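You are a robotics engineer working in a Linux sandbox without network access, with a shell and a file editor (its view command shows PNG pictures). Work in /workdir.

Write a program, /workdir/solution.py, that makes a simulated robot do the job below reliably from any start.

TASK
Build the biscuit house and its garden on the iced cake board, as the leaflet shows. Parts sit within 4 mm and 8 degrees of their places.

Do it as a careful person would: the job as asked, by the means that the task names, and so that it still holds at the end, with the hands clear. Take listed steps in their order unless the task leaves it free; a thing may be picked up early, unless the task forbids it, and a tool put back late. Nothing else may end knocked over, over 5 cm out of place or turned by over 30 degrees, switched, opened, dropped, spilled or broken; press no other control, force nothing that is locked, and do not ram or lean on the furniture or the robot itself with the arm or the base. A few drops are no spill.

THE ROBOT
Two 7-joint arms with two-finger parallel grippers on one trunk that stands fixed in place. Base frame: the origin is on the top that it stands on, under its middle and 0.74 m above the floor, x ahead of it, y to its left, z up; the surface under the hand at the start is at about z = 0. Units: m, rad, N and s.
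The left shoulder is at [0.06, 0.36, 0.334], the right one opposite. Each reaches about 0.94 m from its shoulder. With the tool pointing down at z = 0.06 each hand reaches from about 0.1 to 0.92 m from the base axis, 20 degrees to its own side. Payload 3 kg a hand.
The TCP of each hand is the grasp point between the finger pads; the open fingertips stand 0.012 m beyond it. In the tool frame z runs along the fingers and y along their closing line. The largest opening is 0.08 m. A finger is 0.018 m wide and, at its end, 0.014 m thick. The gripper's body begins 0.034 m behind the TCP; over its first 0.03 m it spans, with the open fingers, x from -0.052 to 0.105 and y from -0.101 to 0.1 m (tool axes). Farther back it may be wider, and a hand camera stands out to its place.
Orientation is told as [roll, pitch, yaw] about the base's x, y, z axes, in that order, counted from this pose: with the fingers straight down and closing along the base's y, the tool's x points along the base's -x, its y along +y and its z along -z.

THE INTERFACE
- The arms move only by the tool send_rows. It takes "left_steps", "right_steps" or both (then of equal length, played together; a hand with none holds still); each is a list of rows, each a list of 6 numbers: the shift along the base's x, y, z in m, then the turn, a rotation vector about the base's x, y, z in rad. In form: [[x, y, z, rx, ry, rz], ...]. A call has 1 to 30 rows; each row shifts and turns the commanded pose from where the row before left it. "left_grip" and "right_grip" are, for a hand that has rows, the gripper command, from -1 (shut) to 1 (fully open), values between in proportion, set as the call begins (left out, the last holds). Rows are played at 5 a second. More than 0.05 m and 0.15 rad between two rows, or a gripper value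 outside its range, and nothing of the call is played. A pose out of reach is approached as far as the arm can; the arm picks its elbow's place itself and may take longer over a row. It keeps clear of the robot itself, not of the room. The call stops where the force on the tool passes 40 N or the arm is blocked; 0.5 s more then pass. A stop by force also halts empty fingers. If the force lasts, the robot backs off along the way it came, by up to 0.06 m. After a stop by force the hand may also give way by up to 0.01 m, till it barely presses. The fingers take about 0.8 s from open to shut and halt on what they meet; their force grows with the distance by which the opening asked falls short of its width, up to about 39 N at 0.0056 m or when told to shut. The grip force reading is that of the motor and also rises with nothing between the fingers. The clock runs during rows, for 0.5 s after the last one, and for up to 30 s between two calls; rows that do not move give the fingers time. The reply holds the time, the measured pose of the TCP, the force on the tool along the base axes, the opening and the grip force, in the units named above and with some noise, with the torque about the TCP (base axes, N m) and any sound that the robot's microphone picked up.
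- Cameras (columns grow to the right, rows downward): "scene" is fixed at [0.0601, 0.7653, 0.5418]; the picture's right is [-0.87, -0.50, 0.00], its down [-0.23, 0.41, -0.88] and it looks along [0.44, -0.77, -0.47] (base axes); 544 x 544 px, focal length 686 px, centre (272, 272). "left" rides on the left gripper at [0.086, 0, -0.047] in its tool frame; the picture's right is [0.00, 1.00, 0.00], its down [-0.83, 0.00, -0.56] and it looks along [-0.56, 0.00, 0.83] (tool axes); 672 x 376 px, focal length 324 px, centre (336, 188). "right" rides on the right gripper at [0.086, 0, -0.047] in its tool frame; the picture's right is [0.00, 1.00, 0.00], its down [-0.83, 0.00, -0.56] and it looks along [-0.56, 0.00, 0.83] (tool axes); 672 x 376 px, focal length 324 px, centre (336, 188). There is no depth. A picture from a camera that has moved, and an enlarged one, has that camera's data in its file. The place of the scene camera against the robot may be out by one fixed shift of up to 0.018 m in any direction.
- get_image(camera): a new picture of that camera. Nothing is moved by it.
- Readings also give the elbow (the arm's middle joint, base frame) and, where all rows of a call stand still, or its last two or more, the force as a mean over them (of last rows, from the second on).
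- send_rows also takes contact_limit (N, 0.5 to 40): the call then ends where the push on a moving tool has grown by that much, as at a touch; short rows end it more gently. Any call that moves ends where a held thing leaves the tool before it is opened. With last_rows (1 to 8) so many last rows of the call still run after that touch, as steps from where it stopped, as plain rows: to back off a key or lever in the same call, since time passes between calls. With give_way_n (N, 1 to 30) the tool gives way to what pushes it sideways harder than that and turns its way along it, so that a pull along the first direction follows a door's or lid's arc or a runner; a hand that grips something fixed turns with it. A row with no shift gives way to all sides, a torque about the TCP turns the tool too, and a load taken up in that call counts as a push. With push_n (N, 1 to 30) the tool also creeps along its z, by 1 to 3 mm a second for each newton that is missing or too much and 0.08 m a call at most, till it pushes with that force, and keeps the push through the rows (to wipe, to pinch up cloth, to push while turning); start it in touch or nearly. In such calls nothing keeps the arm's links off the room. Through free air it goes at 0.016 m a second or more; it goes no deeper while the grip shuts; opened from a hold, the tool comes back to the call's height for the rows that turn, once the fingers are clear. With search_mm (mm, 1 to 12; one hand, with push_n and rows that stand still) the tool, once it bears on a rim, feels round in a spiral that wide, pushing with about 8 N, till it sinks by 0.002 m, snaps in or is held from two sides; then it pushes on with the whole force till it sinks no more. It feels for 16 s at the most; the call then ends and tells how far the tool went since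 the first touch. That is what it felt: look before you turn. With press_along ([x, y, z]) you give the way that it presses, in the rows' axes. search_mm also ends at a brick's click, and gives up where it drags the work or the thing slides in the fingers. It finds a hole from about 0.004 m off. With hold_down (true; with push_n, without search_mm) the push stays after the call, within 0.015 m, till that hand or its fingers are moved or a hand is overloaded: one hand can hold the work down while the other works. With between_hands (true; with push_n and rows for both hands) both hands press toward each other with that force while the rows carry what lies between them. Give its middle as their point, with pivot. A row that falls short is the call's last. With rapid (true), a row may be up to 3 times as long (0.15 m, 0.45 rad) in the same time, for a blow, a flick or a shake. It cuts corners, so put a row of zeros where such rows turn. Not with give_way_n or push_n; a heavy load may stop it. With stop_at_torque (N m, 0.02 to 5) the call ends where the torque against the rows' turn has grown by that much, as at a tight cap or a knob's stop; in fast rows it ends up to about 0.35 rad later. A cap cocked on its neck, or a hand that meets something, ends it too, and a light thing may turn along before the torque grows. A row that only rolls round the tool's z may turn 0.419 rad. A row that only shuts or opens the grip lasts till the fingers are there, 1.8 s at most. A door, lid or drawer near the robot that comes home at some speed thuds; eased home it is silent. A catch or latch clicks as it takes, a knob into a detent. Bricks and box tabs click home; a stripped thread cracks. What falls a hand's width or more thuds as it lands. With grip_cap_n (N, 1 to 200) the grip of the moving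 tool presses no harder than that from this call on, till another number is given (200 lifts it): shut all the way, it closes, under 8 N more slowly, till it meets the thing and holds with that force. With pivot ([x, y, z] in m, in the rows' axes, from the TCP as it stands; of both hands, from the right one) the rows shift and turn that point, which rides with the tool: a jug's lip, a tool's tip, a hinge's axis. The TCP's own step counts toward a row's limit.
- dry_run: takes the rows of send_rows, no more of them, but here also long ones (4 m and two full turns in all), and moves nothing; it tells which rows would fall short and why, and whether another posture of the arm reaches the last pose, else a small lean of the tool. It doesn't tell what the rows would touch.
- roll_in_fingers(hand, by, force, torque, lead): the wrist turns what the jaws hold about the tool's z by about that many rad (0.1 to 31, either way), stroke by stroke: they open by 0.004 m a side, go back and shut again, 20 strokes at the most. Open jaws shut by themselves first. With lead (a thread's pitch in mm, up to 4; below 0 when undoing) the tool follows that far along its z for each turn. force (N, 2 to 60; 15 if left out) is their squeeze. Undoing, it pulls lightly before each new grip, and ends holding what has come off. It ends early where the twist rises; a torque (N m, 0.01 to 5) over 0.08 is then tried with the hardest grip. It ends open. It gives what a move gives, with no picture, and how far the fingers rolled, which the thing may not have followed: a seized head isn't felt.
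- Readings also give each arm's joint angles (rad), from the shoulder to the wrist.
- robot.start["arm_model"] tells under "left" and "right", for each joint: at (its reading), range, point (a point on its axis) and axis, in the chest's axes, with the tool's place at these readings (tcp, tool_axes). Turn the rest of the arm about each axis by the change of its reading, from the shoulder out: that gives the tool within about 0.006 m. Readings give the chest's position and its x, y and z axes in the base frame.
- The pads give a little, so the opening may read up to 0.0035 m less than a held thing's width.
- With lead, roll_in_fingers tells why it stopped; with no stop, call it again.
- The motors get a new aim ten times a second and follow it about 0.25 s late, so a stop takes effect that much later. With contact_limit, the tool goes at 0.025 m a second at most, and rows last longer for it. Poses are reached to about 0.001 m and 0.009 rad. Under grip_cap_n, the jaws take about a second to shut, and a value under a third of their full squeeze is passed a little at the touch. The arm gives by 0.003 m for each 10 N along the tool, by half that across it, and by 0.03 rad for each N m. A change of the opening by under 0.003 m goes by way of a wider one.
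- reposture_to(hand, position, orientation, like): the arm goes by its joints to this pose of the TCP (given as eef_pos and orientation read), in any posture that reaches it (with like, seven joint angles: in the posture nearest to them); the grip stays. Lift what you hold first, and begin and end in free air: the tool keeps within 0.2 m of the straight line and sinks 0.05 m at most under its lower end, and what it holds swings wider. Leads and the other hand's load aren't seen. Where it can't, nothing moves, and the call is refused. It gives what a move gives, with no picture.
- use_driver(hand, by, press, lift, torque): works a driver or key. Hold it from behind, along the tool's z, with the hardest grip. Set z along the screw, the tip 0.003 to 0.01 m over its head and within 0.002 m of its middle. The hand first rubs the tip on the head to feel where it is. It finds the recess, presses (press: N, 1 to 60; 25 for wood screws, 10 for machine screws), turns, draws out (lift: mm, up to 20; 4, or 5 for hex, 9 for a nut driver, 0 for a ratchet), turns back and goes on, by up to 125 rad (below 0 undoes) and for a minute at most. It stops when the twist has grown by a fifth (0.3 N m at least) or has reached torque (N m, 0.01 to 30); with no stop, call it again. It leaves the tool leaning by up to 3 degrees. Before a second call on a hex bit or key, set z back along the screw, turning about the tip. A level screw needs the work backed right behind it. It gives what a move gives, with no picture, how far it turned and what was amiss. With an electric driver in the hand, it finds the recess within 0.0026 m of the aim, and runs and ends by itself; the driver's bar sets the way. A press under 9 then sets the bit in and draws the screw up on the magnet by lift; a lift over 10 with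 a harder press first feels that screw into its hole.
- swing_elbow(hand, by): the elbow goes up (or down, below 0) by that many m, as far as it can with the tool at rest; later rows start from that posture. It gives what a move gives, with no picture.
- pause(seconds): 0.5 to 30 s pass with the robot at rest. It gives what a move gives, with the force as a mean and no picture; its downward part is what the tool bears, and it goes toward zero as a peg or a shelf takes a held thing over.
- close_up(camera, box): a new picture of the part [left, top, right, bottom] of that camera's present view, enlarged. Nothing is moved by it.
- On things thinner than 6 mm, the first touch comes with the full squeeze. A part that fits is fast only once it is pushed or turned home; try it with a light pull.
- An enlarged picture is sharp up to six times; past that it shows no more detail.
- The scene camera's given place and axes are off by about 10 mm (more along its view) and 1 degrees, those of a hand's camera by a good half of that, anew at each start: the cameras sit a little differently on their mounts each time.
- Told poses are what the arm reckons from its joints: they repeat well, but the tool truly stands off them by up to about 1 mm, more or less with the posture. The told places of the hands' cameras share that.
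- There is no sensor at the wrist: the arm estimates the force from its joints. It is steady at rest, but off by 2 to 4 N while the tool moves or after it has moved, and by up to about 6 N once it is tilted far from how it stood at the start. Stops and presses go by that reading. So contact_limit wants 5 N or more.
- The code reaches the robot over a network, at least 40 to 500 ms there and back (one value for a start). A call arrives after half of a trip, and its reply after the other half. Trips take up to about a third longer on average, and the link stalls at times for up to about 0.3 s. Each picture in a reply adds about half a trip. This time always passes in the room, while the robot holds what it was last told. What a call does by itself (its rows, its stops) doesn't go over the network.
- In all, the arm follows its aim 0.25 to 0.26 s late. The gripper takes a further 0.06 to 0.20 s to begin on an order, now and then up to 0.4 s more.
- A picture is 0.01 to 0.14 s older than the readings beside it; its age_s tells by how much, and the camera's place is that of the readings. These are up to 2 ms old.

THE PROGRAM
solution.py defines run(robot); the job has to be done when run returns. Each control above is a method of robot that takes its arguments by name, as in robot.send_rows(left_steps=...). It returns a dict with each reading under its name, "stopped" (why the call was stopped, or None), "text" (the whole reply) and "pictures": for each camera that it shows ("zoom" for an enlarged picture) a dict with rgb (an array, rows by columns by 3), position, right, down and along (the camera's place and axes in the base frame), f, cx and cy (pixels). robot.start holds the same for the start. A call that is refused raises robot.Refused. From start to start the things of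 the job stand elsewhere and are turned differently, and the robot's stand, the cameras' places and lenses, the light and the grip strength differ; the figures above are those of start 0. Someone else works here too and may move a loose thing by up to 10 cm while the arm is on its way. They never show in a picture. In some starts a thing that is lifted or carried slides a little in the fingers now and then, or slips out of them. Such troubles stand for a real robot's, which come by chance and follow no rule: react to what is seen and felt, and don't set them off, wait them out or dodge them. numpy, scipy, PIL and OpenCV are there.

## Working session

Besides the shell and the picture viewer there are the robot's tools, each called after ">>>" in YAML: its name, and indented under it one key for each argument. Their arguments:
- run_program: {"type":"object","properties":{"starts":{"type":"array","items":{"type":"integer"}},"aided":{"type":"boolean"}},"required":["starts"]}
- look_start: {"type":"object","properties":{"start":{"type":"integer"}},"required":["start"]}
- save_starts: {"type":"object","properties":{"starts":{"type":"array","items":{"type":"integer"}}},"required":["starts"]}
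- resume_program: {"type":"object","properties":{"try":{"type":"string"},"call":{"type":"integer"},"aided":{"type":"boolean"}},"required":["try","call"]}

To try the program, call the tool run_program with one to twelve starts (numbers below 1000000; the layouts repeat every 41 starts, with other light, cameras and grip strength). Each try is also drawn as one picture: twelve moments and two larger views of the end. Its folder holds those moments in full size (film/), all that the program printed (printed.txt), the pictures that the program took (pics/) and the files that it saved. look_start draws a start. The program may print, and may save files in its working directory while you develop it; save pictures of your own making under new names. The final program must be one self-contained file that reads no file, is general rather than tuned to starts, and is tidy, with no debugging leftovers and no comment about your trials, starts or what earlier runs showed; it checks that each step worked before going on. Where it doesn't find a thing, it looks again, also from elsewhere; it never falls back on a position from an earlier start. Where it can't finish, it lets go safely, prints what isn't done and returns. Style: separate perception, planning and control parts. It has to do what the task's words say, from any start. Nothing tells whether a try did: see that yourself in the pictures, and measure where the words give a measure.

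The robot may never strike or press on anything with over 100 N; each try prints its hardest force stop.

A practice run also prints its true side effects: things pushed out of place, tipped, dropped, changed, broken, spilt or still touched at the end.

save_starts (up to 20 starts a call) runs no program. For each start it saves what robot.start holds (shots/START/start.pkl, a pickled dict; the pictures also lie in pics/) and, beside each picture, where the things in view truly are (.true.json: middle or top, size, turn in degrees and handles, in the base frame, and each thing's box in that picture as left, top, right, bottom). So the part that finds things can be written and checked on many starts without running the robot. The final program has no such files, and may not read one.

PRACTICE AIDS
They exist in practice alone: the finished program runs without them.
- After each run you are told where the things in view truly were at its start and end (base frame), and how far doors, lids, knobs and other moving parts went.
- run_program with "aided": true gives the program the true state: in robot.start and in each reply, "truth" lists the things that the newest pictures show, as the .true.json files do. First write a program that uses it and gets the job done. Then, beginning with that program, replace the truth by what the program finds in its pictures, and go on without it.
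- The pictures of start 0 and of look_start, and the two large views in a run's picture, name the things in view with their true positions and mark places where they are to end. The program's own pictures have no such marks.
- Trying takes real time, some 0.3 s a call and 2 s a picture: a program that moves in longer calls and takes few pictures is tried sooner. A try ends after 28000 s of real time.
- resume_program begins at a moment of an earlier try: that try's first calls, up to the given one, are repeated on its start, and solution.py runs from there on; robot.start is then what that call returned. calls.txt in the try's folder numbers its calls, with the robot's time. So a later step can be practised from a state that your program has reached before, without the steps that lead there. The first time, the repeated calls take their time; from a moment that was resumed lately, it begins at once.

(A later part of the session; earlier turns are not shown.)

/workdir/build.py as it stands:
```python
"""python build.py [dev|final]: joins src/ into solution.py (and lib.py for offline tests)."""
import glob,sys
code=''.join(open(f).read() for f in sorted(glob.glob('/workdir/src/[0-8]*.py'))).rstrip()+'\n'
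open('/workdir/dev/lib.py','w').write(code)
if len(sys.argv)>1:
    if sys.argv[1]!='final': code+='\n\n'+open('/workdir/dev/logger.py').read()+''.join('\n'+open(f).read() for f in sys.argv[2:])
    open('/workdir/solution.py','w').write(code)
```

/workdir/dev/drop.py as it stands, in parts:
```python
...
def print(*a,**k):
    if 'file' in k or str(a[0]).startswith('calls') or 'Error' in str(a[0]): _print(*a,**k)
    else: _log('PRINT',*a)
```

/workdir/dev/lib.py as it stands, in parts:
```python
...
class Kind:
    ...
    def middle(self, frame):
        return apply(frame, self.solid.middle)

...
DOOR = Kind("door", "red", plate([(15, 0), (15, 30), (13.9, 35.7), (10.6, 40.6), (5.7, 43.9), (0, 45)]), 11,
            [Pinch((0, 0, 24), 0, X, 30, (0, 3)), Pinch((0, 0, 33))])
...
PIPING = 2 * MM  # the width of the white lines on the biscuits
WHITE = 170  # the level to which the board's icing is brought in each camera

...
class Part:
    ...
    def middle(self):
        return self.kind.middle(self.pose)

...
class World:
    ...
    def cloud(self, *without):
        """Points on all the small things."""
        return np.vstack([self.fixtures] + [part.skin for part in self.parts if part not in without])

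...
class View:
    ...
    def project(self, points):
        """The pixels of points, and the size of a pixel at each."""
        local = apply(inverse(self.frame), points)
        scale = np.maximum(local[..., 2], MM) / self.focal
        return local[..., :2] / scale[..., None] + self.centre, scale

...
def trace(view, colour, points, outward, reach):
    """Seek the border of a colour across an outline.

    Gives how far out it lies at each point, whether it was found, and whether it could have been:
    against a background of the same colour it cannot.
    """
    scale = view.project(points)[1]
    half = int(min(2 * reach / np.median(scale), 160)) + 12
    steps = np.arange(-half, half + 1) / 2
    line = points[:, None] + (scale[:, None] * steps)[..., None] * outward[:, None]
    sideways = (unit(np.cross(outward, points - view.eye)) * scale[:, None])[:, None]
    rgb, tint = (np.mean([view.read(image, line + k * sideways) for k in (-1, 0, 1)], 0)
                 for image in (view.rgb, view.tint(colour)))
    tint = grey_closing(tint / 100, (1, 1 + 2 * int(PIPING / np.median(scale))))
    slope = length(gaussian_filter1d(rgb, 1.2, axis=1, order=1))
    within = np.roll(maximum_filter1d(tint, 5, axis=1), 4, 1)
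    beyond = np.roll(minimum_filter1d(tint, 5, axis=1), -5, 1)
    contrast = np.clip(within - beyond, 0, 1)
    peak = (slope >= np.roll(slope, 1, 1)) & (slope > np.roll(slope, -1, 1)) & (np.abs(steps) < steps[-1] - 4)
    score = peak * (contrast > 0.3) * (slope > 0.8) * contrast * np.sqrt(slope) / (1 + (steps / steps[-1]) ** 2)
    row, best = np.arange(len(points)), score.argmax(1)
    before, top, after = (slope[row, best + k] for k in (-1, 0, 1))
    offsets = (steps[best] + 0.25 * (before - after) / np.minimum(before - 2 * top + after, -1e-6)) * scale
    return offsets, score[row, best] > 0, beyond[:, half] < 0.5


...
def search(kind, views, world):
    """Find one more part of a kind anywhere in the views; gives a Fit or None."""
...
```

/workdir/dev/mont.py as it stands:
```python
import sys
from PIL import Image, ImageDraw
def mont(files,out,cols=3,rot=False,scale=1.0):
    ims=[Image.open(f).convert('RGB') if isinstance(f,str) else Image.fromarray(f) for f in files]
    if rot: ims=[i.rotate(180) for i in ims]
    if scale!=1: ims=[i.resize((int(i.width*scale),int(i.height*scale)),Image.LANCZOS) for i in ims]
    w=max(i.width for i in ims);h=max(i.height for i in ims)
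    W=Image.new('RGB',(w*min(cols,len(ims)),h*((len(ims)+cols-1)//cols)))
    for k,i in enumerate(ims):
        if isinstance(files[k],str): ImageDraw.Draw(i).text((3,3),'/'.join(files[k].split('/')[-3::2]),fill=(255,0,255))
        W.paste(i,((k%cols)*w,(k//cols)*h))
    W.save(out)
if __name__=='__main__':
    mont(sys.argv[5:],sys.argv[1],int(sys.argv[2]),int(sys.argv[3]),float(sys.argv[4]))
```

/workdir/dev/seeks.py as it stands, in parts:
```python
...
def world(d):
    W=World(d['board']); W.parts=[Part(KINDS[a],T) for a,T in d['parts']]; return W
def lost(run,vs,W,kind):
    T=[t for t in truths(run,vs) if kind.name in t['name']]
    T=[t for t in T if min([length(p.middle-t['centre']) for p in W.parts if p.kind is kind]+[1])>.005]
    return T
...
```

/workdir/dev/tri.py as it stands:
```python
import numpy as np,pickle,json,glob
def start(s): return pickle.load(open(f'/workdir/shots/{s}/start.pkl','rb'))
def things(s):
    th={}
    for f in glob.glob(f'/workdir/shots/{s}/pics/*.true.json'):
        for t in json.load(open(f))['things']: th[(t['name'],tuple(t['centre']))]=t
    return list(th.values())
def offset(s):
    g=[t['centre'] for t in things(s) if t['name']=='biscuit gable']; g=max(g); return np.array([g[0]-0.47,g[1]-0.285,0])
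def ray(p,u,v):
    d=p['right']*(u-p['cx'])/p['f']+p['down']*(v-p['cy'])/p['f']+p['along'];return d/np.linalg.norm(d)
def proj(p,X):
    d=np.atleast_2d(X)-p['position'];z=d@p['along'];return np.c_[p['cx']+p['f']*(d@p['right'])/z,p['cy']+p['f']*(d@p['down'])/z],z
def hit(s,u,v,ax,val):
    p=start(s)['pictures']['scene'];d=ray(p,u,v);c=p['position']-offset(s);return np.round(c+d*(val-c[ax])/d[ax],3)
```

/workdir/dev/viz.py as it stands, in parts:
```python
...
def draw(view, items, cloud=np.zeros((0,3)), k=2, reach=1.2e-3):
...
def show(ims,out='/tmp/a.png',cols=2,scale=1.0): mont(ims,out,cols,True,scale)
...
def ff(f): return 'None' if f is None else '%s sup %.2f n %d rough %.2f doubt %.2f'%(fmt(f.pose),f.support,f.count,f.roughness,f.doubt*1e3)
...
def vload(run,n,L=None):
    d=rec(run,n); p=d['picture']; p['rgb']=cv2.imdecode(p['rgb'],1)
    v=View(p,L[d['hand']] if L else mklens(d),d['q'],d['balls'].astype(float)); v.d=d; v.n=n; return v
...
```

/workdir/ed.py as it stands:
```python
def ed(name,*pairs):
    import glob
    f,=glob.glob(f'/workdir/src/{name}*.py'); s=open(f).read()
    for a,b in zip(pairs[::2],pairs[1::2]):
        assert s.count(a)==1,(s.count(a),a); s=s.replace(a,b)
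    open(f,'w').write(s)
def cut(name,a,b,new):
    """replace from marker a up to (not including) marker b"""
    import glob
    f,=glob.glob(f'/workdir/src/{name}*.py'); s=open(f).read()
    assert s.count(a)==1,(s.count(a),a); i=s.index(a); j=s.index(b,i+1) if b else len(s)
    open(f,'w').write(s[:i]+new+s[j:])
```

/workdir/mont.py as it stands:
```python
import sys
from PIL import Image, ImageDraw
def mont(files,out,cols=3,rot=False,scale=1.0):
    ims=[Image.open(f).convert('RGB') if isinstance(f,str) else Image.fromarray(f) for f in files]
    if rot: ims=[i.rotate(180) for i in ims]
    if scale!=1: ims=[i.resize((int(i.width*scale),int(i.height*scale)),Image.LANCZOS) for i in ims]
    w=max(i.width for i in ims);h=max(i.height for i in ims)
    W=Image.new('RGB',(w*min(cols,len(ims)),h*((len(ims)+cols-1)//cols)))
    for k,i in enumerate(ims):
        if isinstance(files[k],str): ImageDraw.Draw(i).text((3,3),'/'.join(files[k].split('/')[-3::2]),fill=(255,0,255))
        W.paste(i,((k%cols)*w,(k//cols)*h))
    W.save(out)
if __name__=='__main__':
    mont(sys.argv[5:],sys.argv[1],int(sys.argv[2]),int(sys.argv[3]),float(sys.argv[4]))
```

```bash
cd /workdir && cat src/60_task.py src/50_body.py
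```

```text
# ======================================================================================
# Control: the job
# ======================================================================================

TRIES = 10
NUDGES = [(0, 0), (0, 1.2), (0, -1.2), (1.5, 0), (-1.5, 0)]  # mm along and across a part that does not go in at once
# How far a part may be from its place: as a rule, as the task allows, and to count as being there at all.
WELL, ALLOWED, ROUGHLY = (2.8 * MM, 5 * DEGREE), (4 * MM, 8 * DEGREE), (20 * MM, 35 * DEGREE)

# Views as (bearing, dip) in degrees: of the board for the left camera (the right one mirrors them),
# and of points round the board (mm) that together take in the whole work area.
BOARD_VIEWS = [(0, 85), (-45, 70), (-90, 40), (-150, 55), (0, 40), (60, 55)]
SURVEY = [((0, 290), [(-90, 70), (0, 55), (-45, 55), (60, 70)]),
          ((-190, 40), [(-150, 70), (-90, 70)]),
          ((-190, -170), [(-120, 55), (90, 70), (180, 70)]),
          ((40, -320), [(-90, 70), (0, 55), (-45, 55), (60, 70)])]
INSPECTION = [((10, 40), [(-90, 45), (0, 40)]), ((0, -50), [(0, 70), (80, 45)])]


def heading(bearing, dip):
    """The wish to look in a certain direction."""
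    direction = turn(Z * bearing * DEGREE) @ turn(Y * dip * DEGREE) @ X
    return lambda along: 4 * angle(along, direction) ** 2


def new_side(part, views):
    """The wish to see a part across the lines of sight of some views, and a plate's face if they do not show it."""
    lines = np.reshape([unit(part.middle - view.eye) for view in views], (-1, 3))
    face = part.pose[:3, 1] * part.kind.is_plate

    def wish(along):
        edge_on = 1 - np.abs(lines @ face).max(initial=abs(along @ face))
        return 2 * ((lines @ along) ** 2).max(initial=0) + 5 * edge_on ** 2 + (along[2] + 0.5) ** 2

    return wish


class Builder:
    """Does the job step by step, and checks each step by sight and by touch."""

    def __init__(self, robot):
        self.body = Body(robot)
        self.world = None
        self.transfer = None  # the one under way
        self.busy = {}  # for a hand that is at work, the postures that its arm is about to pass through
        self.last_seen = None  # where a part went missing
        self.tries = Counter()  # for each place

    # ---- Getting about ----------------------------------------------------------------

    def space(self, hand, *without, other_parked=True):
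        body, other = self.body, OTHER[hand]
        postures = [PARKED if other_parked and other not in self.busy else body.posture(other), *self.busy.get(other, [])]
        other_arm = body.arms[other].balls(np.array(postures), body.on_tool(other))
        return Space(self.world, body.arms[hand], other_arm, (body.load(hand), *without))

    def travel(self, hand, posture):
        """Bring an arm to a posture by a free route."""
        body = self.body
        if np.abs(body.posture(hand) - posture).max() < 0.02:
            return
        space, on_tool = self.space(hand, other_parked=False), body.on_tool(hand)
        for _ in range(3):
            route = space.route(body.posture(hand), posture, on_tool)
            if route and all(body.swing(hand, body.posture(hand), stop) for stop in route):
                return
        raise Setback(f"there is no free route for the {hand} arm")

    def is_parked(self, hand):
        return np.abs(self.body.posture(hand) - PARKED).max() < 0.15

    def park(self, hand):
        if hand not in self.busy and not self.is_parked(hand):
            self.travel(hand, PARKED)

    def look(self, points, wish, distance=0.3, hands=HANDS, focus=None):
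        """A view of points from a free hand, from the direction that best meets a wish."""
        def option(hand):
            yield 0.3 * self.is_parked(hand)
            return (yield from self.space(hand).viewpoint(self.body.posture(hand), points, wish, distance))

        choice = choose(option(hand) for hand in hands if hand not in self.busy)
        if choice is None:
            raise Setback("there is no place to look from")
        hand, posture = choice
        self.park(OTHER[hand])
        self.travel(hand, posture)
        return self.body.view(hand, focus)

    def come_to(self, hand, stance):
        self.busy = {side: [] for side in (hand, *self.body.held)}
        self.park(OTHER[hand])
        self.travel(hand, stance.postures[0])
        if not self.body.can_glide(hand, [stance.tool, shifted(stance.tool, stance.way_out)]):
            raise Setback(f"the {hand} arm cannot reach in from here")
        self.busy[hand] = list(stance.postures)

    # ---- Finding things ---------------------------------------------------------------

    def find_board(self):
        """Look down from high over the table till the board is seen, then learn it and the cameras exactly."""
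        body = self.body
        for x, y in ((0.38, 0.03), (0.36, -0.1), (0.4, 0.2), (0.5, 0.05)):
            body.glide("left", pose((x, y, 0.36), turn(0.5 * Y) @ TOOL_DOWN))
            fit = see_board(body.view("left"), np.arange(0, 360, 4) * DEGREE)
            yaw = np.arctan2(fit.pose[1, 0], fit.pose[0, 0])
            fit = see_board(body.view("left", apply(fit.pose, MARKS.vertices)), [yaw])
            if fit.good and fit.count > 100:
                break
        else:
            raise Setback("the cake board is not to be seen")
        self.world = World(levelled(fit.pose))
        marks, sightings = apply(self.world.board, MARKS.vertices), {}
        for hand, side in zip(HANDS, (1, -1)):
            for bearing, dip in BOARD_VIEWS:
                view = self.look(marks, heading(side * bearing, dip), 0.26, [hand], marks)
                fit = see_board(view, [yaw])
                if fit.good:
                    sightings[view] = fit.pose
            if sum(view.lens is body.lenses[hand] for view in sightings) < 2:
                raise Setback(f"the {hand} camera does not make out the board")
        self.world = World(calibrate(sightings))
        return list(sightings)

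    def survey(self, spots):
        return [self.look(apply(self.world.board, np.array([(x, y, 0)]) * MM), heading(*way))
                for (x, y), ways in spots for way in ways]

    def explore(self):
        views = self.find_board() + self.survey(SURVEY)
        self.world = World(recalibrate(views, self.world.board))
        check_slots(views, self.world)
        take_stock(views, self.world)

    def review(self, views):
        """Measure again, or count as missing, each part that the views do not show as it was."""
        for part in [part for part in self.world.parts if seems_moved(part, views, self.world)]:
            if not self.measure(part, []):
                self.world.parts.remove(part)
                self.last_seen = part.middle

    def seek(self):
        """Look for the missing parts: round where one was last seen, then everywhere."""
        world, views = self.world, []
        if self.last_seen is not None:
            below, first = apply(inverse(world.board), self.last_seen)[:2] / MM, RANDOM.uniform(0, 90)
            views = self.survey([(below, [(first + bearing, 65) for bearing in range(0, 360, 90)])])
            take_stock(views, world)
        if world.missing():
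            aslant = RANDOM.uniform(-40, 40)
            views += self.survey([(at, [(bearing + aslant, dip) for bearing, dip in ways]) for at, ways in SURVEY + INSPECTION])
            take_stock(views, world)
        self.review(views)

    def measure(self, part, views):
        """Bring a part's pose up to date, adding views from other sides till it is certain; tells whether it is there."""
        hand = next((hand for hand in HANDS if self.body.load(hand) is part), None)
        for count in range(2, 5):
            try:
                while len(views) < count:
                    views = views + [self.look(part.points, new_side(part, views), 0.23, focus=part.points)]
            except Setback:
                if not views or hand and hand not in self.body.held:
                    raise
            if hand:
                leeway = leeway_in_hand(part, self.body.tool(hand))
                fit = track(part.kind, part.pose, leeway, views, self.world.cloud(part))
            else:
                fit = refit(part, views, self.world)
            if fit.certain or len(views) < count:
                break
        if fit.good:
            part.pose = part.kind.like(fit.pose, part.pose)
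        return fit.good

    def confirm(self, part, views):
        if not self.measure(part, views):
            raise Setback(f"the {part.kind.name} is not where it was", part)

    # ---- Taking and setting down ------------------------------------------------------

    def take(self, transfer):
        body, hand, part, stance = self.body, transfer.hand, transfer.part, transfer.taking
        planned, lifted = part.pose, shifted(stance.tool, stance.way_out)
        body.set_fingers(hand, stance.opening)
        self.come_to(hand, stance)
        view = body.view(hand, part.points)
        fit = fit_outline(part.kind, part.pose, slack((2, 2, 0.7), 0.5), [view], self.world.cloud(part))
        if not (fit.good and part.is_at(fit.pose, WELL)):
            self.confirm(part, [view])
            if not part.is_at(planned, WELL):
                raise Setback("it is not quite where it was")
        if not self.grasp(transfer):
            self.confirm(part, [body.view(hand, part.points)])
            raise Setback("the fingers did not get round it")
        body.glide(hand, lifted, GENTLE)
        if not body.is_at(hand, lifted, 10 * MM):
            body.feel(hand, stance.tool, 3)
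            self.withdraw(hand, stance.opening, stance.way_in)
            raise Setback("it could not be lifted")

    def grasp(self, transfer):
        """Reach in and shut the fingers; tells whether they hold the part, and comes back out if not."""
        body, hand, stance = self.body, transfer.hand, transfer.taking
        arrived = body.feel(hand, stance.tool, 1) or body.is_at(hand, stance.tool, 3.5 * MM)
        if arrived:
            body.set_fingers(hand, 0, transfer.part.kind.squeeze)
        if arrived and abs(body.opening(hand) - transfer.grip.width) < 3 * MM + 0.05 * transfer.grip.width:
            body.held[hand] = transfer.part, replace(transfer.grip, tool=inverse(stance.goal) @ body.tool(hand))
        else:
            self.world.misgrips.append(stance.tool)
            self.withdraw(hand, stance.opening, shifted(stance.tool, stance.way_in)[:3, 3] - body.tool(hand)[:3, 3])
        return hand in body.held

    def withdraw(self, hand, opening, way):
        self.body.held.pop(hand, None)
        self.body.set_fingers(hand, opening)
        self.body.glide(hand, shifted(self.body.tool(hand), way), GENTLE)

    def choose_setting(self, transfer):
        """The stance in which to set the held part in its place, or else to put it aside, or None."""
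        space, (part, grip) = self.space(transfer.hand), self.body.held[transfer.hand]
        stance = transfer.place and choose([space.setting(part.kind, grip, transfer.place.pose)])
        for suits in (transfer.suits, anyhow):
            stance = stance or choose([space.aside(part.kind, grip, suits)])
        return stance

    def aim(self, hand, stance):
        """Carry a part to a stance and see how it sits in the fingers; gives the tool pose that makes up for that."""
        body, (part, grip) = self.body, self.body.held[hand]
        target = stance.tool @ inverse(grip.tool)
        self.come_to(hand, stance)
        self.measure(part, [body.view(hand, part.points)])
        grip.tool = inverse(part.pose) @ body.tool(hand)
        tool = part.kind.like(target, part.pose) @ grip.tool
        change = difference(stance.tool, tool)
        if length(change[:3]) > 4 * MM or length(change[3:]) > 6 * DEGREE:
            raise Setback("it has slid in the fingers")
        return tool

    def hand_over(self, transfer):
        """Pass the held part to the other hand; gives the stance in which that sets it down, or None."""
        body, giver, taker, part = self.body, transfer.hand, OTHER[transfer.hand], transfer.part
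        self.busy = {}
        meeting = handover(self.space(giver), self.space(taker, part), *body.held[giver], transfer.place)
        if not meeting:
            return None
        giving, takeover = meeting
        body.glide(giver, self.aim(giver, giving), GENTLE)
        body.set_fingers(taker, takeover.taking.opening)
        self.come_to(taker, takeover.taking)
        if not self.grasp(takeover):
            raise Setback("the other hand did not get hold of it")
        self.transfer = takeover
        self.withdraw(giver, giving.opening, giving.way_out)
        del self.busy[giver]
        return self.choose_setting(takeover)

    def set_down(self, hand, stance):
        body, (part, grip) = self.body, self.body.held[hand]
        tool = self.aim(hand, stance)
        if not self.seat(hand, tool, part.kind.like(stance.goal, part.pose) @ grip.tool):
            body.glide(hand, shifted(tool, stance.way_in), GENTLE)
            for other in list(self.world.parts):
                if other is not part and lies_over(part, other):
                    self.confirm(other, [])
            raise Setback("it met something on the way down")
        self.withdraw(hand, stance.opening, stance.way_out)
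        part.pose = stance.goal
        self.confirm(part, [body.view(side, part.points) for side in HANDS])

    def seat(self, hand, tool, deepest):
        """Lower a held part till the hand is at tool, or touches down near deepest; if it is hindered, try beside it."""
        body, part = self.body, self.body.load(hand)
        height = (part.kind.sinks + 6) * MM
        for nudge in np.array(NUDGES) * MM @ part.pose[:3, :2].T * (1, 1, 0):
            body.glide(hand, shifted(tool, nudge + height * Z), GENTLE)
            arrived = body.feel(hand, shifted(tool, nudge), 3 if part.kind in RAILS or part.kind.is_round else 1)
            if arrived or (body.tool(hand) - deepest)[2, 3] < 3.5 * MM:
                return True
            height = (body.tool(hand) - tool)[2, 3] + 5 * MM
        return False

    def let_go(self, hand):
        """Lower what a hand holds onto a free spot, till it touches, and leave it there."""
        body, (part, grip) = self.body, self.body.held[hand]
        stance = choose([self.space(hand).laying(part.kind, grip, anyhow)])
        if stance:
            self.come_to(hand, stance)
        height = (part.skin[:, 2] - self.world.floor(part.skin)).min()
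        body.glide(hand, shifted(body.tool(hand), -height * Z), CREEP, TOUCH)
        self.withdraw(hand, min(grip.width + GAPE, WIDEST), 0.08 * Z)

    # ---- The leaflet's steps ----------------------------------------------------------

    def sitting(self, place, within):
        """The part that sits at a place, or None."""
        return next((part for part in self.world.parts if part.kind is place.kind and part.is_at(place.pose, within)
                     and part not in map(self.body.load, HANDS)), None)

    def spare(self):
        """The parts that sit at no place."""
        used = [self.sitting(place, ROUGHLY) for place in self.world.places]
        return [part for part in self.world.parts if part not in used]

    def built_on(self, place):
        """The last of the parts that were set on top of a place, or None."""
        later = [other for step in self.world.steps[::-1] for other in step
                 if place not in step and self.world.places.index(other) > self.world.places.index(place)]
        for other in later:
            if (part := self.sitting(other, ROUGHLY)) and lies_over(other, place):
                return self.built_on(other) or part
        return None

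    def is_filled(self, place):
        lenient = self.tries[place] > 3 or self.built_on(place)
        return self.sitting(place, ALLOWED if lenient else WELL)

    def open_places(self):
        """The places still to fill in the first step that is not done."""
        steps = ([place for place in step if not self.is_filled(place)] for step in self.world.steps)
        return next(filter(None, steps), [])

    def plan(self, place):
        """The next transfer that serves to fill a place."""
        def spaces(*without):
            return [self.space(hand, *without) for hand in HANDS]

        there, spare = self.sitting(place, ROUGHLY), self.spare()
        parts = [there] if there else [part for part in spare if part.kind is place.kind]
        obstacle = self.built_on(place) or next((part for part in spare if lies_over(part, place)), None)
        parts = [obstacle] if obstacle else parts
        for part in parts:
            if part in spare and not part.stands:
                self.confirm(part, [])
        if obstacle and obstacle.kind is not place.kind:
            return plan_removal(spaces(obstacle), obstacle, place)
        transfer = plan_transfer({part: spaces(part) for part in parts}, place)
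        if transfer or not parts:
            return transfer
        part = parts[0]
        crowd = sorted((other for other in spare if other is not part), key=partial(crowding, part, place), reverse=True)
        for count, other in enumerate(crowd[:4], 1):
            if plan_transfer({part: spaces(part, *crowd[:count])}, place):
                transfer = plan_removal(spaces(other), other, part)
                break
        return transfer or not part.stands and plan_removal(spaces(part), part)

    def advance(self, places):
        """Make one try at filling one of the places."""
        self.busy = {hand: [] for hand in self.body.held}
        if self.busy and self.transfer.place not in places:
            self.transfer.place = None
        place = self.busy and self.transfer.place or min(places, key=self.tries.__getitem__)
        self.tries[place] += 1
        if not self.busy:
            if self.world.missing():
                self.seek()
            self.transfer = self.plan(place)
            if not self.transfer:
                raise Setback(f"no {place.kind.name} can be brought to its place")
            self.take(self.transfer)
        stance = self.choose_setting(self.transfer) or self.hand_over(self.transfer)
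        if not stance:
            self.let_go(self.transfer.hand)
            raise Setback("it could not be set on its foot as it was held", self.transfer.part)
        self.set_down(self.transfer.hand, stance)

    def build(self):
        self.explore()
        for _ in range(3):
            while (places := self.open_places()) and max(self.tries[place] for place in places) < TRIES:
                try:
                    self.advance(places)
                except Setback as setback:
                    print(f"At the {places[0].kind.name}: {setback}.")
                    if setback.lost:
                        self.world.parts.remove(setback.lost)
                        self.last_seen = setback.lost.middle
            if places:
                raise Setback("too many tries have failed")
            self.busy = {}
            self.review(self.survey(INSPECTION))
            if not self.open_places():
                return

    def stand_back(self):
        for hand in list(self.body.held):
            self.let_go(hand)
        self.busy = {}
        for hand in HANDS if self.world else ():
            self.park(hand)

    def not_done(self):
        if self.world is None:
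            return [kind.name for kind, _ in PLACES]
        return [place.kind.name for place in self.world.places if not self.sitting(place, ALLOWED)]


def run(robot):
    builder = Builder(robot)
    for stage in (builder.build, builder.stand_back):
        try:
            stage()
        except (Setback, robot.Refused) as trouble:
            print(f"Stopped: {trouble}.")
    missing = builder.not_done()
    print(f"Not in its place: {', '.join(missing)}." if missing else "The house and its garden are built.")
# ======================================================================================
# Control: moving and taking pictures
# ======================================================================================

TOUCH = 7  # N by which the push may grow before a guarded move ends
BRISK, GENTLE, CREEP = 0.1, 0.025, 0.009  # m/s


class Body:
    """The robot's controls and latest readings, and the parts in its hands."""

    def __init__(self, robot):
        self.robot, self.readings = robot, dict(robot.start)
        self.arms = {hand: Arm(robot.start, hand) for hand in HANDS}
        self.lenses = {hand: Lens(self.arms[hand]) for hand in HANDS}
        self.whole_pictures = {}
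        self.held = {}  # hand: (part, grip)

    def _call(self, control, **arguments):
        reply = getattr(self.robot, control)(**arguments)
        self.readings.update(reply)
        for hand, (part, grip) in list(self.held.items()):
            part.pose = self.tool(hand) @ inverse(grip.tool)
            if self.opening(hand) < 0.35 * grip.width:
                del self.held[hand]
                raise Setback("it slipped out of the fingers", part)
        return reply

    def tool(self, hand):
        axes = Rotation.from_euler("xyz", self.readings[hand + "_orientation"]).as_matrix() @ TOOL_DOWN
        return self.arms[hand].error(self.posture(hand)) @ pose(self.readings[hand + "_eef_pos"], axes)

    def posture(self, hand):
        return np.array(self.readings[hand + "_joint angles"])

    def opening(self, hand):
        return self.readings[hand + "_gripper_width"]

    def load(self, hand):
        return self.held[hand][0] if hand in self.held else None

    def on_tool(self, hand):
        """Balls round the hand and what it holds."""
        result = [PALM_BALLS, finger_balls(self.opening(hand))]
        if hand in self.held:
            part, grip = self.held[hand]
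            result.append(balls(apply(inverse(grip.tool), part.kind.probes), 8 * MM))
        return np.vstack(result)

    def _rows(self, hand, rows, **options):
        """Play rows; tells whether they ran without a stop."""
        for first in range(0, len(rows), 30):
            if self._call("send_rows", **{hand + "_steps": rows[first:first + 30].tolist()}, **options)["stopped"]:
                return False
        return True

    def is_at(self, hand, target, within):
        miss = difference(self.tool(hand), target)
        return length(miss[:3]) < within and length(miss[3:]) < 0.03

    def can_glide(self, hand, targets):
        """Whether the robot would take the tool from here straight through the poses; if not, the posture is noted."""
        rows = [difference(*leg).tolist() for leg in zip([self.tool(hand)] + targets, targets)]
        if "fall short" not in self.robot.dry_run(**{hand + "_steps": rows})["text"]:
            return True
        self.arms[hand].refused.append(self.arms[hand].approach(self.posture(hand)[None], targets[0])[0][0])
        return False

    def glide(self, hand, target, speed=BRISK, touch=None):
        """Move the tool straight to a pose; tells whether it got there."""
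        way = difference(self.tool(hand), target)
        count = int(max(length(way[:3]) / (speed / 5), length(way[3:]) / 0.06)) + 1
        self._rows(hand, np.tile(way / count, (count, 1)), **({"contact_limit": touch} if touch else {}))
        return self.is_at(hand, target, 2 * MM)

    def feel(self, hand, target, touches):
        """Creep to a pose, giving up after so many touches or one that gained no ground; tells whether it got there."""
        for _ in range(touches):
            before = length(difference(self.tool(hand), target)[:3])
            if self.glide(hand, target, CREEP, TOUCH):
                return True
            if length(difference(self.tool(hand), target)[:3]) > before - MM:
                break
        return False

    def _reposture(self, hand, posture):
        tool = self.arms[hand].tool(posture)
        orientation = Rotation.from_matrix(tool[:3, :3] @ TOOL_DOWN).as_euler("xyz")
        try:
            reply = self._call("reposture_to", hand=hand, position=tool[:3, 3].tolist(),
                               orientation=orientation.tolist(), like=posture.tolist())
        except self.robot.Refused:
            return False
        if not self.is_at(hand, tool, 8 * MM):
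            raise Setback(f"the {hand} arm did not arrive: {reply['stopped']}")
        return True

    def swing(self, hand, start, end):
        """Turn the joints evenly from one posture to another; tells whether the robot went all the way.

        A stretch that is long, or for which the robot finds no way, is taken in halves.
        """
        span, middle = np.abs(end - start)[:6].max(), (start + end) / 2
        if span < 1.1 and self._reposture(hand, end):
            return True
        if span > 0.15:
            return self.swing(hand, start, middle) and self.swing(hand, middle, end)
        self.arms[hand].refused.append(end)
        return False

    def set_fingers(self, hand, opening, squeeze=15):
        grip = {hand + "_grip": float(2 * opening / WIDEST - 1)}
        self._rows(hand, np.zeros((9 if opening == 0 else 4, 6)), grip_cap_n=squeeze, **grip)

    def view(self, hand, focus=None):
        """A picture of a hand's camera, enlarged to the focus points if there are any."""
        if focus is None or hand not in self.whole_pictures:
            picture = self.whole_pictures[hand] = self._call("get_image", camera=hand)["pictures"][hand]
        else:
            whole = self.whole_pictures[hand]
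            size = np.array(np.shape(whole["rgb"])[1::-1])
            local = apply(inverse(self.tool(hand) @ CAMERA @ self.lenses[hand].mount), focus)
            scale = whole["f"] / np.maximum(local[:, 2:], 0.02)
            low, high = ((local[:, :2] + rim) * scale + (whole["cx"], whole["cy"]) for rim in (-0.025, 0.025))
            low, high = np.clip(low.min(0), 0, size), np.clip(high.max(0), 0, size)
            span = size * max(((high - low) / size).max(), 0.22)
            corner = np.clip((low + high - span) / 2, 0, size - span)
            picture = self._call("close_up", camera=hand, box=np.r_[corner, corner + span].tolist())["pictures"]["zoom"]
        other = OTHER[hand]
        blockers = [self.arms[other].balls(self.posture(other), PALM_BALLS)[0],
                    self.arms[hand].balls(self.posture(hand), PALM_BALLS[:0])[0, self.arms[hand].links < 2]]
        blockers += [balls(Boxes(fingers(self.opening(side)), self.tool(side)).skin(), 0.7 * GRAIN) for side in HANDS]
        return View(picture, self.lenses[hand], self.posture(hand), np.vstack(blockers))
```

```bash
cd /workdir && cat src/10_kit.py && cat dev/viz.py dev/seeks.py /tmp/v.py; cat dev/evalstock.py
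```

```text
# ======================================================================================
# Known sizes: the kit and the leaflet
# ======================================================================================

HALF_TURNS = (spot(0, 0), spot(0, 0, yaw=180))


@dataclass
class Pinch:
    """Where the pads may meet a part (mm), the line they close along, and how poor a choice it is."""
    point: tuple
    cost: float = 0
    closing: np.ndarray = field(default_factory=Y.copy)
    width: float = 6
    shallow: tuple = (0,)  # how far the pads' middles may stay short of the point


@dataclass(eq=False)
class Kind:
    """A sort of part. Its origin is the middle of its foot, x runs along it and z up."""
    name: str
    colour: str
    solid: Solid
    sinks: float = 0  # mm that it goes down between its neighbours
    pinches: list = ()
    twins: tuple = HALF_TURNS  # the motions that leave it looking the same
    rests: tuple = ((0, 0), (90, 0))  # turns about x and y, in degrees, in which it comes to rest
    squeeze: float = 15
    trim: Solid = None  # a white piece on it
    is_plate: bool = True
    is_round: bool = False

    @cached_property
    def coats(self):
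        """The piece of each colour."""
        return {self.colour: self.solid, **({"white": self.trim} if self.trim else {})}

    @cached_property
    def skin(self):
        return np.vstack([solid.skin for solid in self.coats.values()])

    @cached_property
    def radius(self):
        return length(self.skin - self.solid.middle).max()

    @cached_property
    def probes(self):
        """A few points spread evenly over the coloured surface."""
        skin = self.solid.skin
        chosen, gap = [], length(skin - self.solid.middle) + 1
        for _ in range(64):
            chosen.append(skin[gap.argmax()])
            gap = np.minimum(gap, length(skin - chosen[-1]))
        return np.array(chosen)

    def middle(self, frame):
        return apply(frame, self.solid.middle)

    def like(self, frame, model):
        """The same pose, described so that its axes come nearest to those of model."""
        if self.is_round:
            swing = frame[:3, :3].T @ model[:3, :3]
            return frame @ pose(axes=turn(Z * np.arctan2(swing[1, 0] - swing[0, 1], swing[0, 0] + swing[1, 1])))
        return max((frame @ twin for twin in self.twins), key=lambda same: (same[:3, :3] * model[:3, :3]).sum())

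    def offset(self, frame, goal):
        """How far the part's middle is from that in the goal pose, and by what angle it is turned."""
        return length(self.middle(frame) - self.middle(goal)), length(difference(self.like(frame, goal), goal)[3:])


WALL = Kind("wall", "biscuit",
            plate([(62, 0), (62, 58), (50, 58), (48, 56), (48, 28.5), (40, 28.5), (40, 56), (38, 58)]), 11,
            [Pinch((0, 0, 46)), Pinch((25, 0, 46), 1)])
GABLE = Kind("gable", "biscuit",
             plate([(34, 0), (36, 2), (36, 29.5), (44, 29.5), (44, 2), (46, 0), (54, 0), (54, 40), (66, 56.2),
                    (61.4, 60), (55.7, 53.3), (0, 100)]), 58,
             [Pinch((0, 0, 81)), Pinch((22, 0, 66), 1)])
ROOF = Kind("roof", "chocolate", plate([(67, 0), (67, 70)]), 12,
            [Pinch((0, 0, 58)), Pinch((63, 0, 45), 1, shallow=(0, 2)), Pinch((63, 0, 35), 1, shallow=(0, 2))],
            twins=HALF_TURNS + tuple(twin @ about(35 * MM * Z, np.pi * Y) for twin in HALF_TURNS))
DOOR = Kind("door", "red", plate([(15, 0), (15, 30), (13.9, 35.7), (10.6, 40.6), (5.7, 43.9), (0, 45)]), 11,
            [Pinch((0, 0, 24), 0, X, 30, (0, 3)), Pinch((0, 0, 33))])
SHORT_TREE = Kind("short tree half", "green",
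                  plate([(28, 0), (16.2, 24), (23, 24), (11.3, 48), (6, 48), (4, 46), (4, 23.5)]), 11,
                  [Pinch((0, 0, 28)), Pinch((0, 0, 37), 0.1, shallow=(0, 4))])
TALL_TREE = Kind("tall tree half", "green",
                 plate([(4, 24.5), (4, 2), (6, 0), (28, 0), (16.2, 24), (23, 24), (11, 48), (16, 48), (0, 75)]), 48,
                 [Pinch((0, 0, 60), shallow=(0, 3, 5))])
FENCE = Kind("fence", "biscuit", plate([(35, 0), (35, 26.4), (28, 34), (21, 26.4), (14, 34), (7, 26.4), (0, 34)]), 11,
             [Pinch((0, 0, 24), shallow=(0, 3)), Pinch((26, 0, 25), 0.7, shallow=(0, 3))])
CHIMNEY = Kind("chimney", "red", plate([(0, 14.2), (17, 0), (17, 38)], 20), 16,
               [Pinch((0, 0, 38), 0, X, 38, (0, 5)), Pinch((0, 0, 38), 0, Y, 24, (0, 5))],
               rests=((0, 0), (90, 0), (0, 90), (180, 0)), squeeze=12, trim=plate([(19, 38), (19, 42)], 24),
               is_plate=False)
ORANGE, PURPLE, YELLOW = (
    Kind(colour + " gumdrop", colour, lathe([(9.5, 0), (8.6, 9), (7, 15), (4, 19)], 24), 6,
         [Pinch((0, 0, 9), width=18, shallow=(3, 5, 7))], twins=tuple(spot(0, 0, yaw=yaw) for yaw in range(0, 360, 15)),
         rests=((0, 0), (96, 0), (122, 0), (180, 0)), squeeze=5, is_plate=False, is_round=True)
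    for colour in ("orange", "purple", "yellow"))

HOUSE = spot(35, 60)
PITCH = 40 * DEGREE
EAVE = HOUSE @ spot(0, 0, 100) @ pose(axes=turn(X * (np.pi / 2 - PITCH))) @ spot(0, 3, -72.3)
TREES = ((68, -65), (-5, -115))

# The leaflet's steps: which kind goes where, from the middle of the board's top.
LEAFLET = [
    [(WALL, HOUSE @ spot(0, y)) for y in (-40, 40)],
    [(GABLE, HOUSE @ spot(x, 0, yaw=90)) for x in (44, -44)],
    [(DOOR, HOUSE @ spot(-64, 0, yaw=90))],
    [(ROOF, HOUSE @ twin @ inverse(HOUSE) @ EAVE) for twin in HALF_TURNS],
    [(CHIMNEY, HOUSE @ spot(0, 0, 93.6, 90))],
    [(SHORT_TREE, spot(x, y, yaw=90)) for x, y in TREES],
    [(TALL_TREE, spot(x, y)) for x, y in TREES],
    [(FENCE, spot(-98, y, yaw=90)) for y in (115, 5)],
    [(ORANGE, spot(-85, -130)), (PURPLE, spot(-85, -78)), (YELLOW, spot(-35, -40))],
]
PLACES = [place for step in LEAFLET for place in step]
RAILS = {WALL: [(-32, 32)], DOOR: [(-11, 11)], FENCE: [(-31, 31)], SHORT_TREE: [(-26, -9), (9, 26)]}


def piped_icing():
    """Points on the rails, end stops and rings that are piped on the board."""
    stop = lathe([(5, 0), (4.6, 6), (2, 11)], 10).skin
    ring = lathe([(16, 2), (15, 4), (13.5, 4.6), (12, 4), (11, 2)], 32).vertices
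    bead = [(8.7 + 5 * np.cos(a), 5 + 5 * np.sin(a)) for a in np.arange(12) * np.pi / 6]
    points = []
    for kind, frame in PLACES:
        if kind.is_round:
            points.append(apply(frame, ring))
        for side in (-1, 1) if kind in RAILS else ():
            points.append(apply(frame, stop + side * (kind.solid.half[0] + 6 * MM) * X))
            rail = [(x, side * y, z) for low, high in RAILS[kind]
                    for x in np.linspace(low, high, (high - low) // 3 + 1) for y, z in bead]
            points.append(apply(frame, np.array(rail) * MM))
    return np.vstack(points)


class Marks:
    """The brown strips on the board that show where the biscuits stand."""
    middle = np.zeros(3)

    def __init__(self):
        corners = np.array([(-1, -1, 0), (1, -1, 0), (1, 1, 0), (-1, 1, 0)])
        feet = [(frame, np.abs(kind.solid.vertices[kind.solid.vertices[:, 2] == 0]).max(0))
                for kind, frame in PLACES if kind.is_plate and kind is not ROOF]
        self.strips = np.array([apply(frame, corners * half) for frame, half in feet])
        points, tangents = along_lines(self.strips.reshape(-1, 3), np.roll(self.strips, -1, 1).reshape(-1, 3), 2 * MM)
        beside = points + 2 * MM * np.cross(tangents, Z)
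        crossed = np.any([(np.abs(apply(inverse(frame), beside)) < half + MM).all(1) for frame, half in feet], 0)
        plain = ~crossed & (cKDTree(ICING).query(points)[0] > 5 * MM)
        self.points, self.tangents = points[plain], tangents[plain]
        self.vertices = self.strips.reshape(-1, 3)

    def outline(self, eye):
        return self.points, unit(np.cross(self.tangents, eye - self.points))


ICING = piped_icing()
MARKS = Marks()
BOARD = Kind("board", "mark", MARKS)
BOARD_HEIGHT = 22.6 * MM

# The slots of the tray that carries the board, each made for one kind, and points on their rails.
SLOTS = [(kind, spot(x, y, -12.6, 90)) for kind, xs, ys in (
    (WALL, (-115, -69), (290,)), (ROOF, (-23, 23), (290,)), (GABLE, (69, 115), (290,)), (DOOR, (-50,), (-235,)),
    (FENCE, (5,), (-235, -340)), (SHORT_TREE, (60,), (-235, -340)), (TALL_TREE, (115,), (-235, -340)))
    for x in xs for y in ys]
SLOT_RAILS = np.vstack([Boxes([(np.array([-1, 1]) * (kind.solid.half[0] / MM - 7), (side * 4, side * 8), (0, 10))
                               for side in (-1, 1)], frame).skin() for kind, frame in SLOTS])

# The board, the tray and the table under it, and the zones round them to keep out of (mm, as in LEAFLET).
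SUPPORTS = [((-120, 120), (-160, 160), (-30, 0)),
            ((-141, 141), (-401, 401), (-30, -12.6)),
            ((-1000, 1000), (-1500, 1500), (-500, -22.6))]
RIMS = np.vstack([along_lines(corners, np.roll(corners, 1, 0), GRAIN)[0] for (x0, x1), (y0, y1), (_, z) in SUPPORTS[:2]
                  for corners in [np.array([(x0, y0, z), (x1, y0, z), (x1, y1, z), (x0, y1, z)]) * MM]])
FURNITURE = [((-1000, 1000), (-900, -655), (-30, 1500)),  # wall
             ((330, 900), (-700, -25), (-30, 305)),  # cabinet
             ((355, 900), (-700, -25), (300, 1500)),  # what stands on it and hangs over it
             ((-1000, 1000), (-700, -290), (860, 1500)),  # high shelves
             ((12, 335), (-700, -435), (330, 510)),  # low shelf and what lies on it
             ((45, 305), (-700, -470), (308, 340)),  # its brackets
             ((45, 305), (-700, -635), (215, 340)),
             ((135, 310), (415, 600), (-30, 45))]  # towel
LEAFLET_STAND = spot(168, 190, -22) @ pose(axes=turn(Y * 27 * DEGREE))
LEAFLET_ZONE = [((0, 60), (-218, 218), (0, 305))]
WORK_AREA = [((-330, 330), (-640, 520), (-25, 150))]


import numpy as np, cv2, sys
sys.path.insert(0,'/workdir'); sys.path.insert(0,'/workdir/dev')
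from lib import *
from mont import mont
def draw(view, items, cloud=np.zeros((0,3)), k=2, reach=1.2e-3):
    im=cv2.resize(np.clip(view.rgb*1.25,0,255).astype('u1'),None,fx=k,fy=k,interpolation=cv2.INTER_CUBIC)
    for it in items:
        kind,frame=it[:2]
        p,o,d,f,t=borders(view,kind,frame,reach,it[2] if len(it)>2 else cloud)
        if not len(p): continue
        for u,ff,dd,tt in zip((view.project(p)[0]+.5)*k-.5,f,d,t):
            c=(0,255,255) if ff and abs(dd)<reach else (255,0,255) if tt else (0,0,255)
            cv2.circle(im,tuple(int(round(x)) for x in u),1,c,-1)
    return im
def show(ims,out='/tmp/a.png',cols=2,scale=1.0): mont(ims,out,cols,True,scale)
def fmt(T): return '%s %s'%((T[:3,3]*1e3).round(1),Rotation.from_matrix(T[:3,:3]).as_euler('xyz',degrees=True).round(1))
def ff(f): return 'None' if f is None else '%s sup %.2f n %d rough %.2f doubt %.2f'%(fmt(f.pose),f.support,f.count,f.roughness,f.doubt*1e3)
import pickle,glob
KINDS={k.name:k for k,_ in PLACES}
def rec(run,n): return pickle.load(open(f'/workdir/runs/{run}/v{n:03d}.pkl','rb'))
import tri,functools
@functools.lru_cache
def start0():
    s=tri.start(0); s.pop('pictures'); return s
def mklens(d):
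    a=Arm(start0(),d['hand']); a.offsets=d.get('offsets',np.zeros(7)); return Lens(a,d['mount'],d['gains'])
def lenses(run):
    L={}
    for f in sorted(glob.glob(f'/workdir/runs/{run}/v*.pkl'))[::-1]:
        d=pickle.load(open(f,'rb')); L.setdefault(d['hand'],mklens(d))
        if len(L)==2: return L
def vload(run,n,L=None):
    d=rec(run,n); p=d['picture']; p['rgb']=cv2.imdecode(p['rgb'],1)
    v=View(p,L[d['hand']] if L else mklens(d),d['q'],d['balls'].astype(float)); v.d=d; v.n=n; return v
def truths(run,ns):
    T={}
    for n in ns:
        for t in rec(run,n)['truth'] or []: T[t['name'],tuple(t['centre'])]=t
    return list(T.values())
"""replay the searches for dropped plates"""
import sys,re,time; sys.path.insert(0,'/workdir/dev')
from viz import *
def events(run):
    L=open(f'/workdir/runs/{run}/log.txt').read().split('\n'); out=[]; kind=None
    for i,l in enumerate(L):
        if m:=re.search(r'>> advance (.*) \d+$',l): kind=m[1]
        if '>> seek' in l and 'slipped' in L[i-2]:
            vs=[]
            for k in L[i+1:]:
                if 'search ' in k: break
                if m:=re.search(r'view (\d+) ',k): vs.append(int(m[1]))
            if vs: out.append((int(l[1:].split()[0]),vs))
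    return out
def world(d):
    W=World(d['board']); W.parts=[Part(KINDS[a],T) for a,T in d['parts']]; return W
def lost(run,vs,W,kind):
    T=[t for t in truths(run,vs) if kind.name in t['name']]
    T=[t for t in T if min([length(p.middle-t['centre']) for p in W.parts if p.kind is kind]+[1])>.005]
    return T
if __name__=='__main__':
  for f in sorted(sum([glob.glob(f'/workdir/runs/{a}*') for a in sys.argv[1:]],[])):
    run=f.split('/')[-1]
    for call,vs in events(run):
        V=[vload(run,n) for n in vs]; W=world(V[0].d)
        for kind in W.missing():
            t=lost(run,vs,W,kind)
            if not t or not kind.is_plate: continue
            t0=time.time(); fit=search(kind,V,W); t=min(t,key=lambda t:length(kind.middle(fit.pose)-t['centre']) if fit else 0)
            err=fit and (length(kind.middle(fit.pose)-t['centre'])*1e3,min(abs(angle((fit.pose@tw)[:3,2],Z)/DEGREE-t['tilt']) for tw in kind.twins))
            ok=fit and err[0]<3.5 and err[1]<6
            print(('.' if ok else '\n%s %d %s %s %s tilt %d: %s %s '%(run,call,vs[:1],kind.name,t['centre'],t['tilt'],fit and 'err %.0f %.0f sup %.2f n %d'%(*err,fit.support,fit.count),'%.0fs'%(time.time()-t0))),end='',flush=True)
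import sys; sys.path.insert(0,'/workdir/dev')
from viz import *
ims=[]
for run,ns in eval(sys.argv[1]):
    ims+=[cv2.imdecode(rec(run,n)['picture']['rgb'],1)[20:330,150:520] for n in ns]
show(ims,cols=4,scale=float(sys.argv[2]))
import sys,time; sys.path.insert(0,'/workdir/dev')
from viz import *
import lib
verbose='-v' in sys.argv
def dbg(kind,g,fit):
    if verbose or not fit.good: print('   ?',kind.name,fmt(g),'->',ff(fit))
    info[id(fit.pose)]=fit
lib.DEBUG=dbg; info={}
for run in [a for a in sys.argv[1:] if a[0]!='-']:
    N=[n for n in range(len(glob.glob(f'/workdir/runs/{run}/v*.pkl'))) if n<40 and not rec(run,n)['parts']]
    L=lenses(run); V=[vload(run,n,L) for n in N[2:]]; W=World(recalibrate(V,V[-1].d["board"])); print(fmt(W.board)); T=truths(run,N)
    t=time.time(); check_slots(V,W); t1=time.time(); take_stock(V,W); print(run,'%.0fs %.0fs'%(t1-t,time.time()-t1),'missing',[k.name for k in W.missing()])
    for p in W.parts:
        sk=apply(p.pose,p.kind.skin); c=(sk.max(0)+sk.min(0))/2
        t=min([t for t in T if p.kind.name in t['name']],key=lambda t:length(c-t['centre']),default=None); f=info[id(p.pose)]
        e=((c-t['centre'])*1e3).round(1) if t else None; tilt=angle(p.pose[:3,2],Z)/DEGREE
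        if verbose or t is None or abs(e).max()>2 or f.support<.75 or abs(tilt-t['tilt'])>3 or p.kind is CHIMNEY: print('  %-16s'%p.kind.name,e,'tilt %.1f/%s yaw %.1f/%s'%(tilt,t and t['tilt'],np.degrees(np.arctan2(p.pose[1,0],p.pose[0,0])),t and t['yaw']),'sup %.2f n %d r %.2f'%(f.support,f.count,f.roughness))
```

```bash
cd /workdir && python build.py && cat > /tmp/d.py <<'E'
import sys; sys.path.insert(0,'/workdir/dev')
from viz import *
from seeks import *
ims=[]
for run,n0 in (('025_start12',63),('025_start15',40),('025_start23',79)):
    V=[vload(run,n) for n in range(n0,n0+4)]; W=world(V[0].d)
    kind=DOOR
    fit=search(kind,V,W); print(run,ff(fit),kind.middle(fit.pose),[ (t['centre'],t['tilt'],t['yaw']) for t in lost(run,range(n0,n0+4),W,kind)])
    for v in V:
        im=draw(v,[(kind,fit.pose)],W.cloud(),k=3)
        u=(v.project(kind.middle(fit.pose))[0]*3).astype(int)
        im=cv2.copyMakeBorder(im,150,150,150,150,0)
        ims.append(im[max(u[1],0):max(u[1],0)+300,max(u[0],0):max(u[0],0)+300])
show(ims,cols=4)
E
python /tmp/d.py
```

```text
025_start12 [311.  -96.7  26.9] [  88.9    6.  -174.2] sup 0.91 n 290 rough 0.26 doubt 1.19 [ 0.30871287 -0.07433657  0.02733642] [([0.308, -0.075, 0.029], 84, 6.0)]
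025_start15 [ 486.3 -188.     8.4] [ 67.4  -9.3 -96.1] sup 0.67 n 218 rough 0.55 doubt 1.08 [ 0.4657656  -0.18437275  0.01687572] [([0.464, -0.187, 0.012], 90, 87.0)]
025_start23 [ 313.8 -111.2   27.7] [107.9  -0.2   3.1] sup 0.83 n 290 rough 0.36 doubt 0.87 [ 0.31499065 -0.1325696   0.02081985] [([0.315, -0.132, 0.026], 90, 3.0)]
```

View /tmp/a.png

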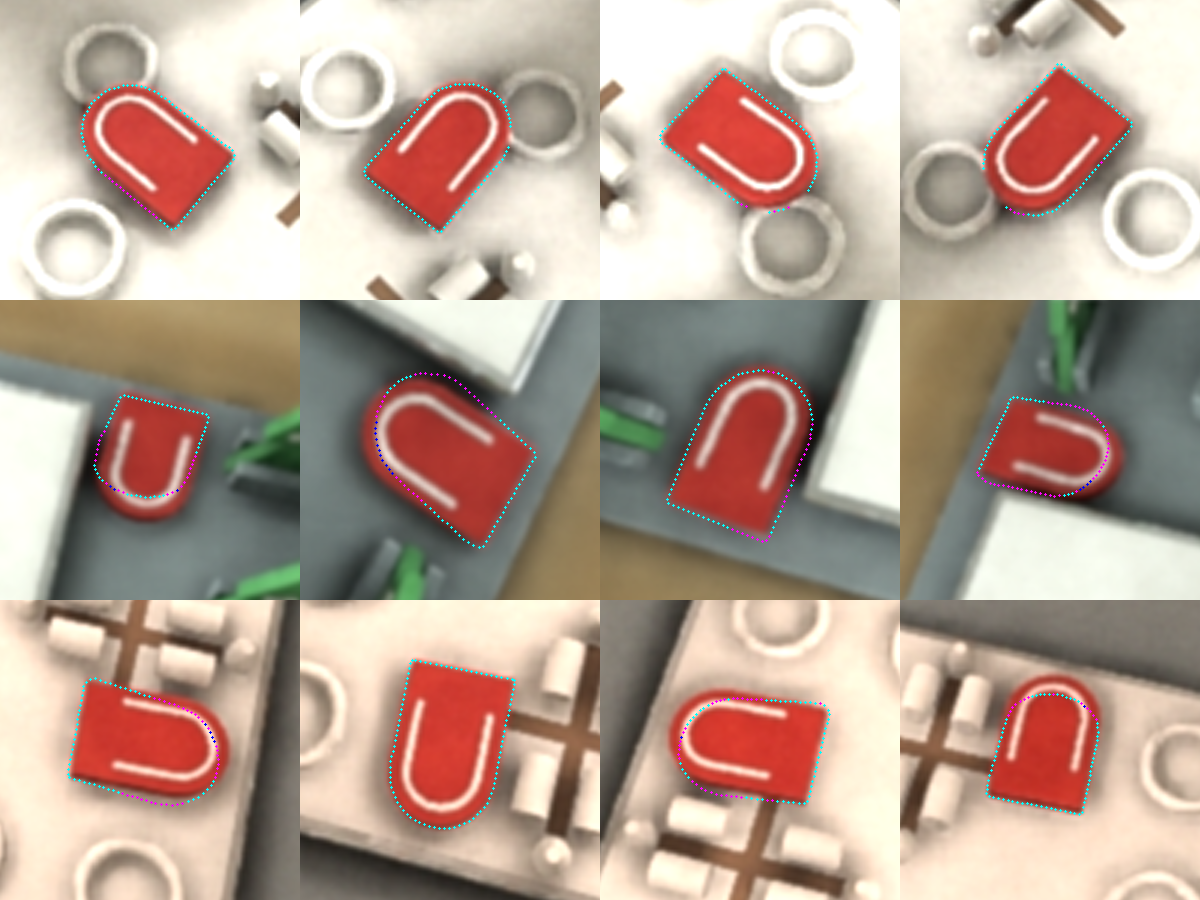

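```bash
cd /workdir && cat > /tmp/e.py <<'E'
from ed import *
ed('30','''    tint = grey_closing(tint / 100, (1, 1 + 2 * int(PIPING / np.median(scale))))
''','''    tint = grey_closing(tint / 100, (1, 1 + 2 * int(PIPING / np.median(scale) + BLURX)))
''','''WHITE = 170''','''BLURX = float(__import__("os").environ.get("BLURX", 0))
WHITE = 170''')
E
python - < /tmp/e.py; python build.py; (BLURX=0 timeout 560 python dev/seeks.py 022 023 025 > /tmp/s0.txt &  BLURX=2 timeout 560 python dev/seeks.py 022 023 025 > /tmp/s2.txt; wait); cat /tmp/s0.txt; echo; echo ======; cat /tmp/s2.txt
```

```text
.......
022_start15 223 [80] wall [0.295, 0.297, 0.025] tilt 114: None 0s .
022_start15 357 [128] wall [0.295, 0.297, 0.025] tilt 114: None 0s ...................
025_start12 833 [241] fence [0.335, -0.201, 0.013] tilt 90: err 1 6 sup 0.89 n 506 3s .
025_start15 122 [40] door [0.464, -0.187, 0.012] tilt 90: err 6 22 sup 0.70 n 231 3s ....
025_start19 70 [28] wall [0.264, 0.086, 0.036] tilt 59: err 4 9 sup 0.92 n 682 9s ............
025_start23 181 [54] gable [0.483, 0.572, 0.014] tilt 99: None 2s .
025_start23 271 [79] door [0.315, -0.132, 0.026] tilt 90: err 5 18 sup 0.84 n 292 3s ..........
======
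.......
022_start15 223 [80] wall [0.295, 0.297, 0.025] tilt 114: None 0s .
022_start15 357 [128] wall [0.295, 0.297, 0.025] tilt 114: None 0s ...................
025_start12 833 [241] fence [0.335, -0.201, 0.013] tilt 90: err 1 6 sup 0.89 n 507 3s ......
025_start19 70 [28] wall [0.264, 0.086, 0.036] tilt 59: err 5 51 sup 0.91 n 578 9s ............
025_start23 181 [54] gable [0.483, 0.572, 0.014] tilt 99: None 2s ............
```

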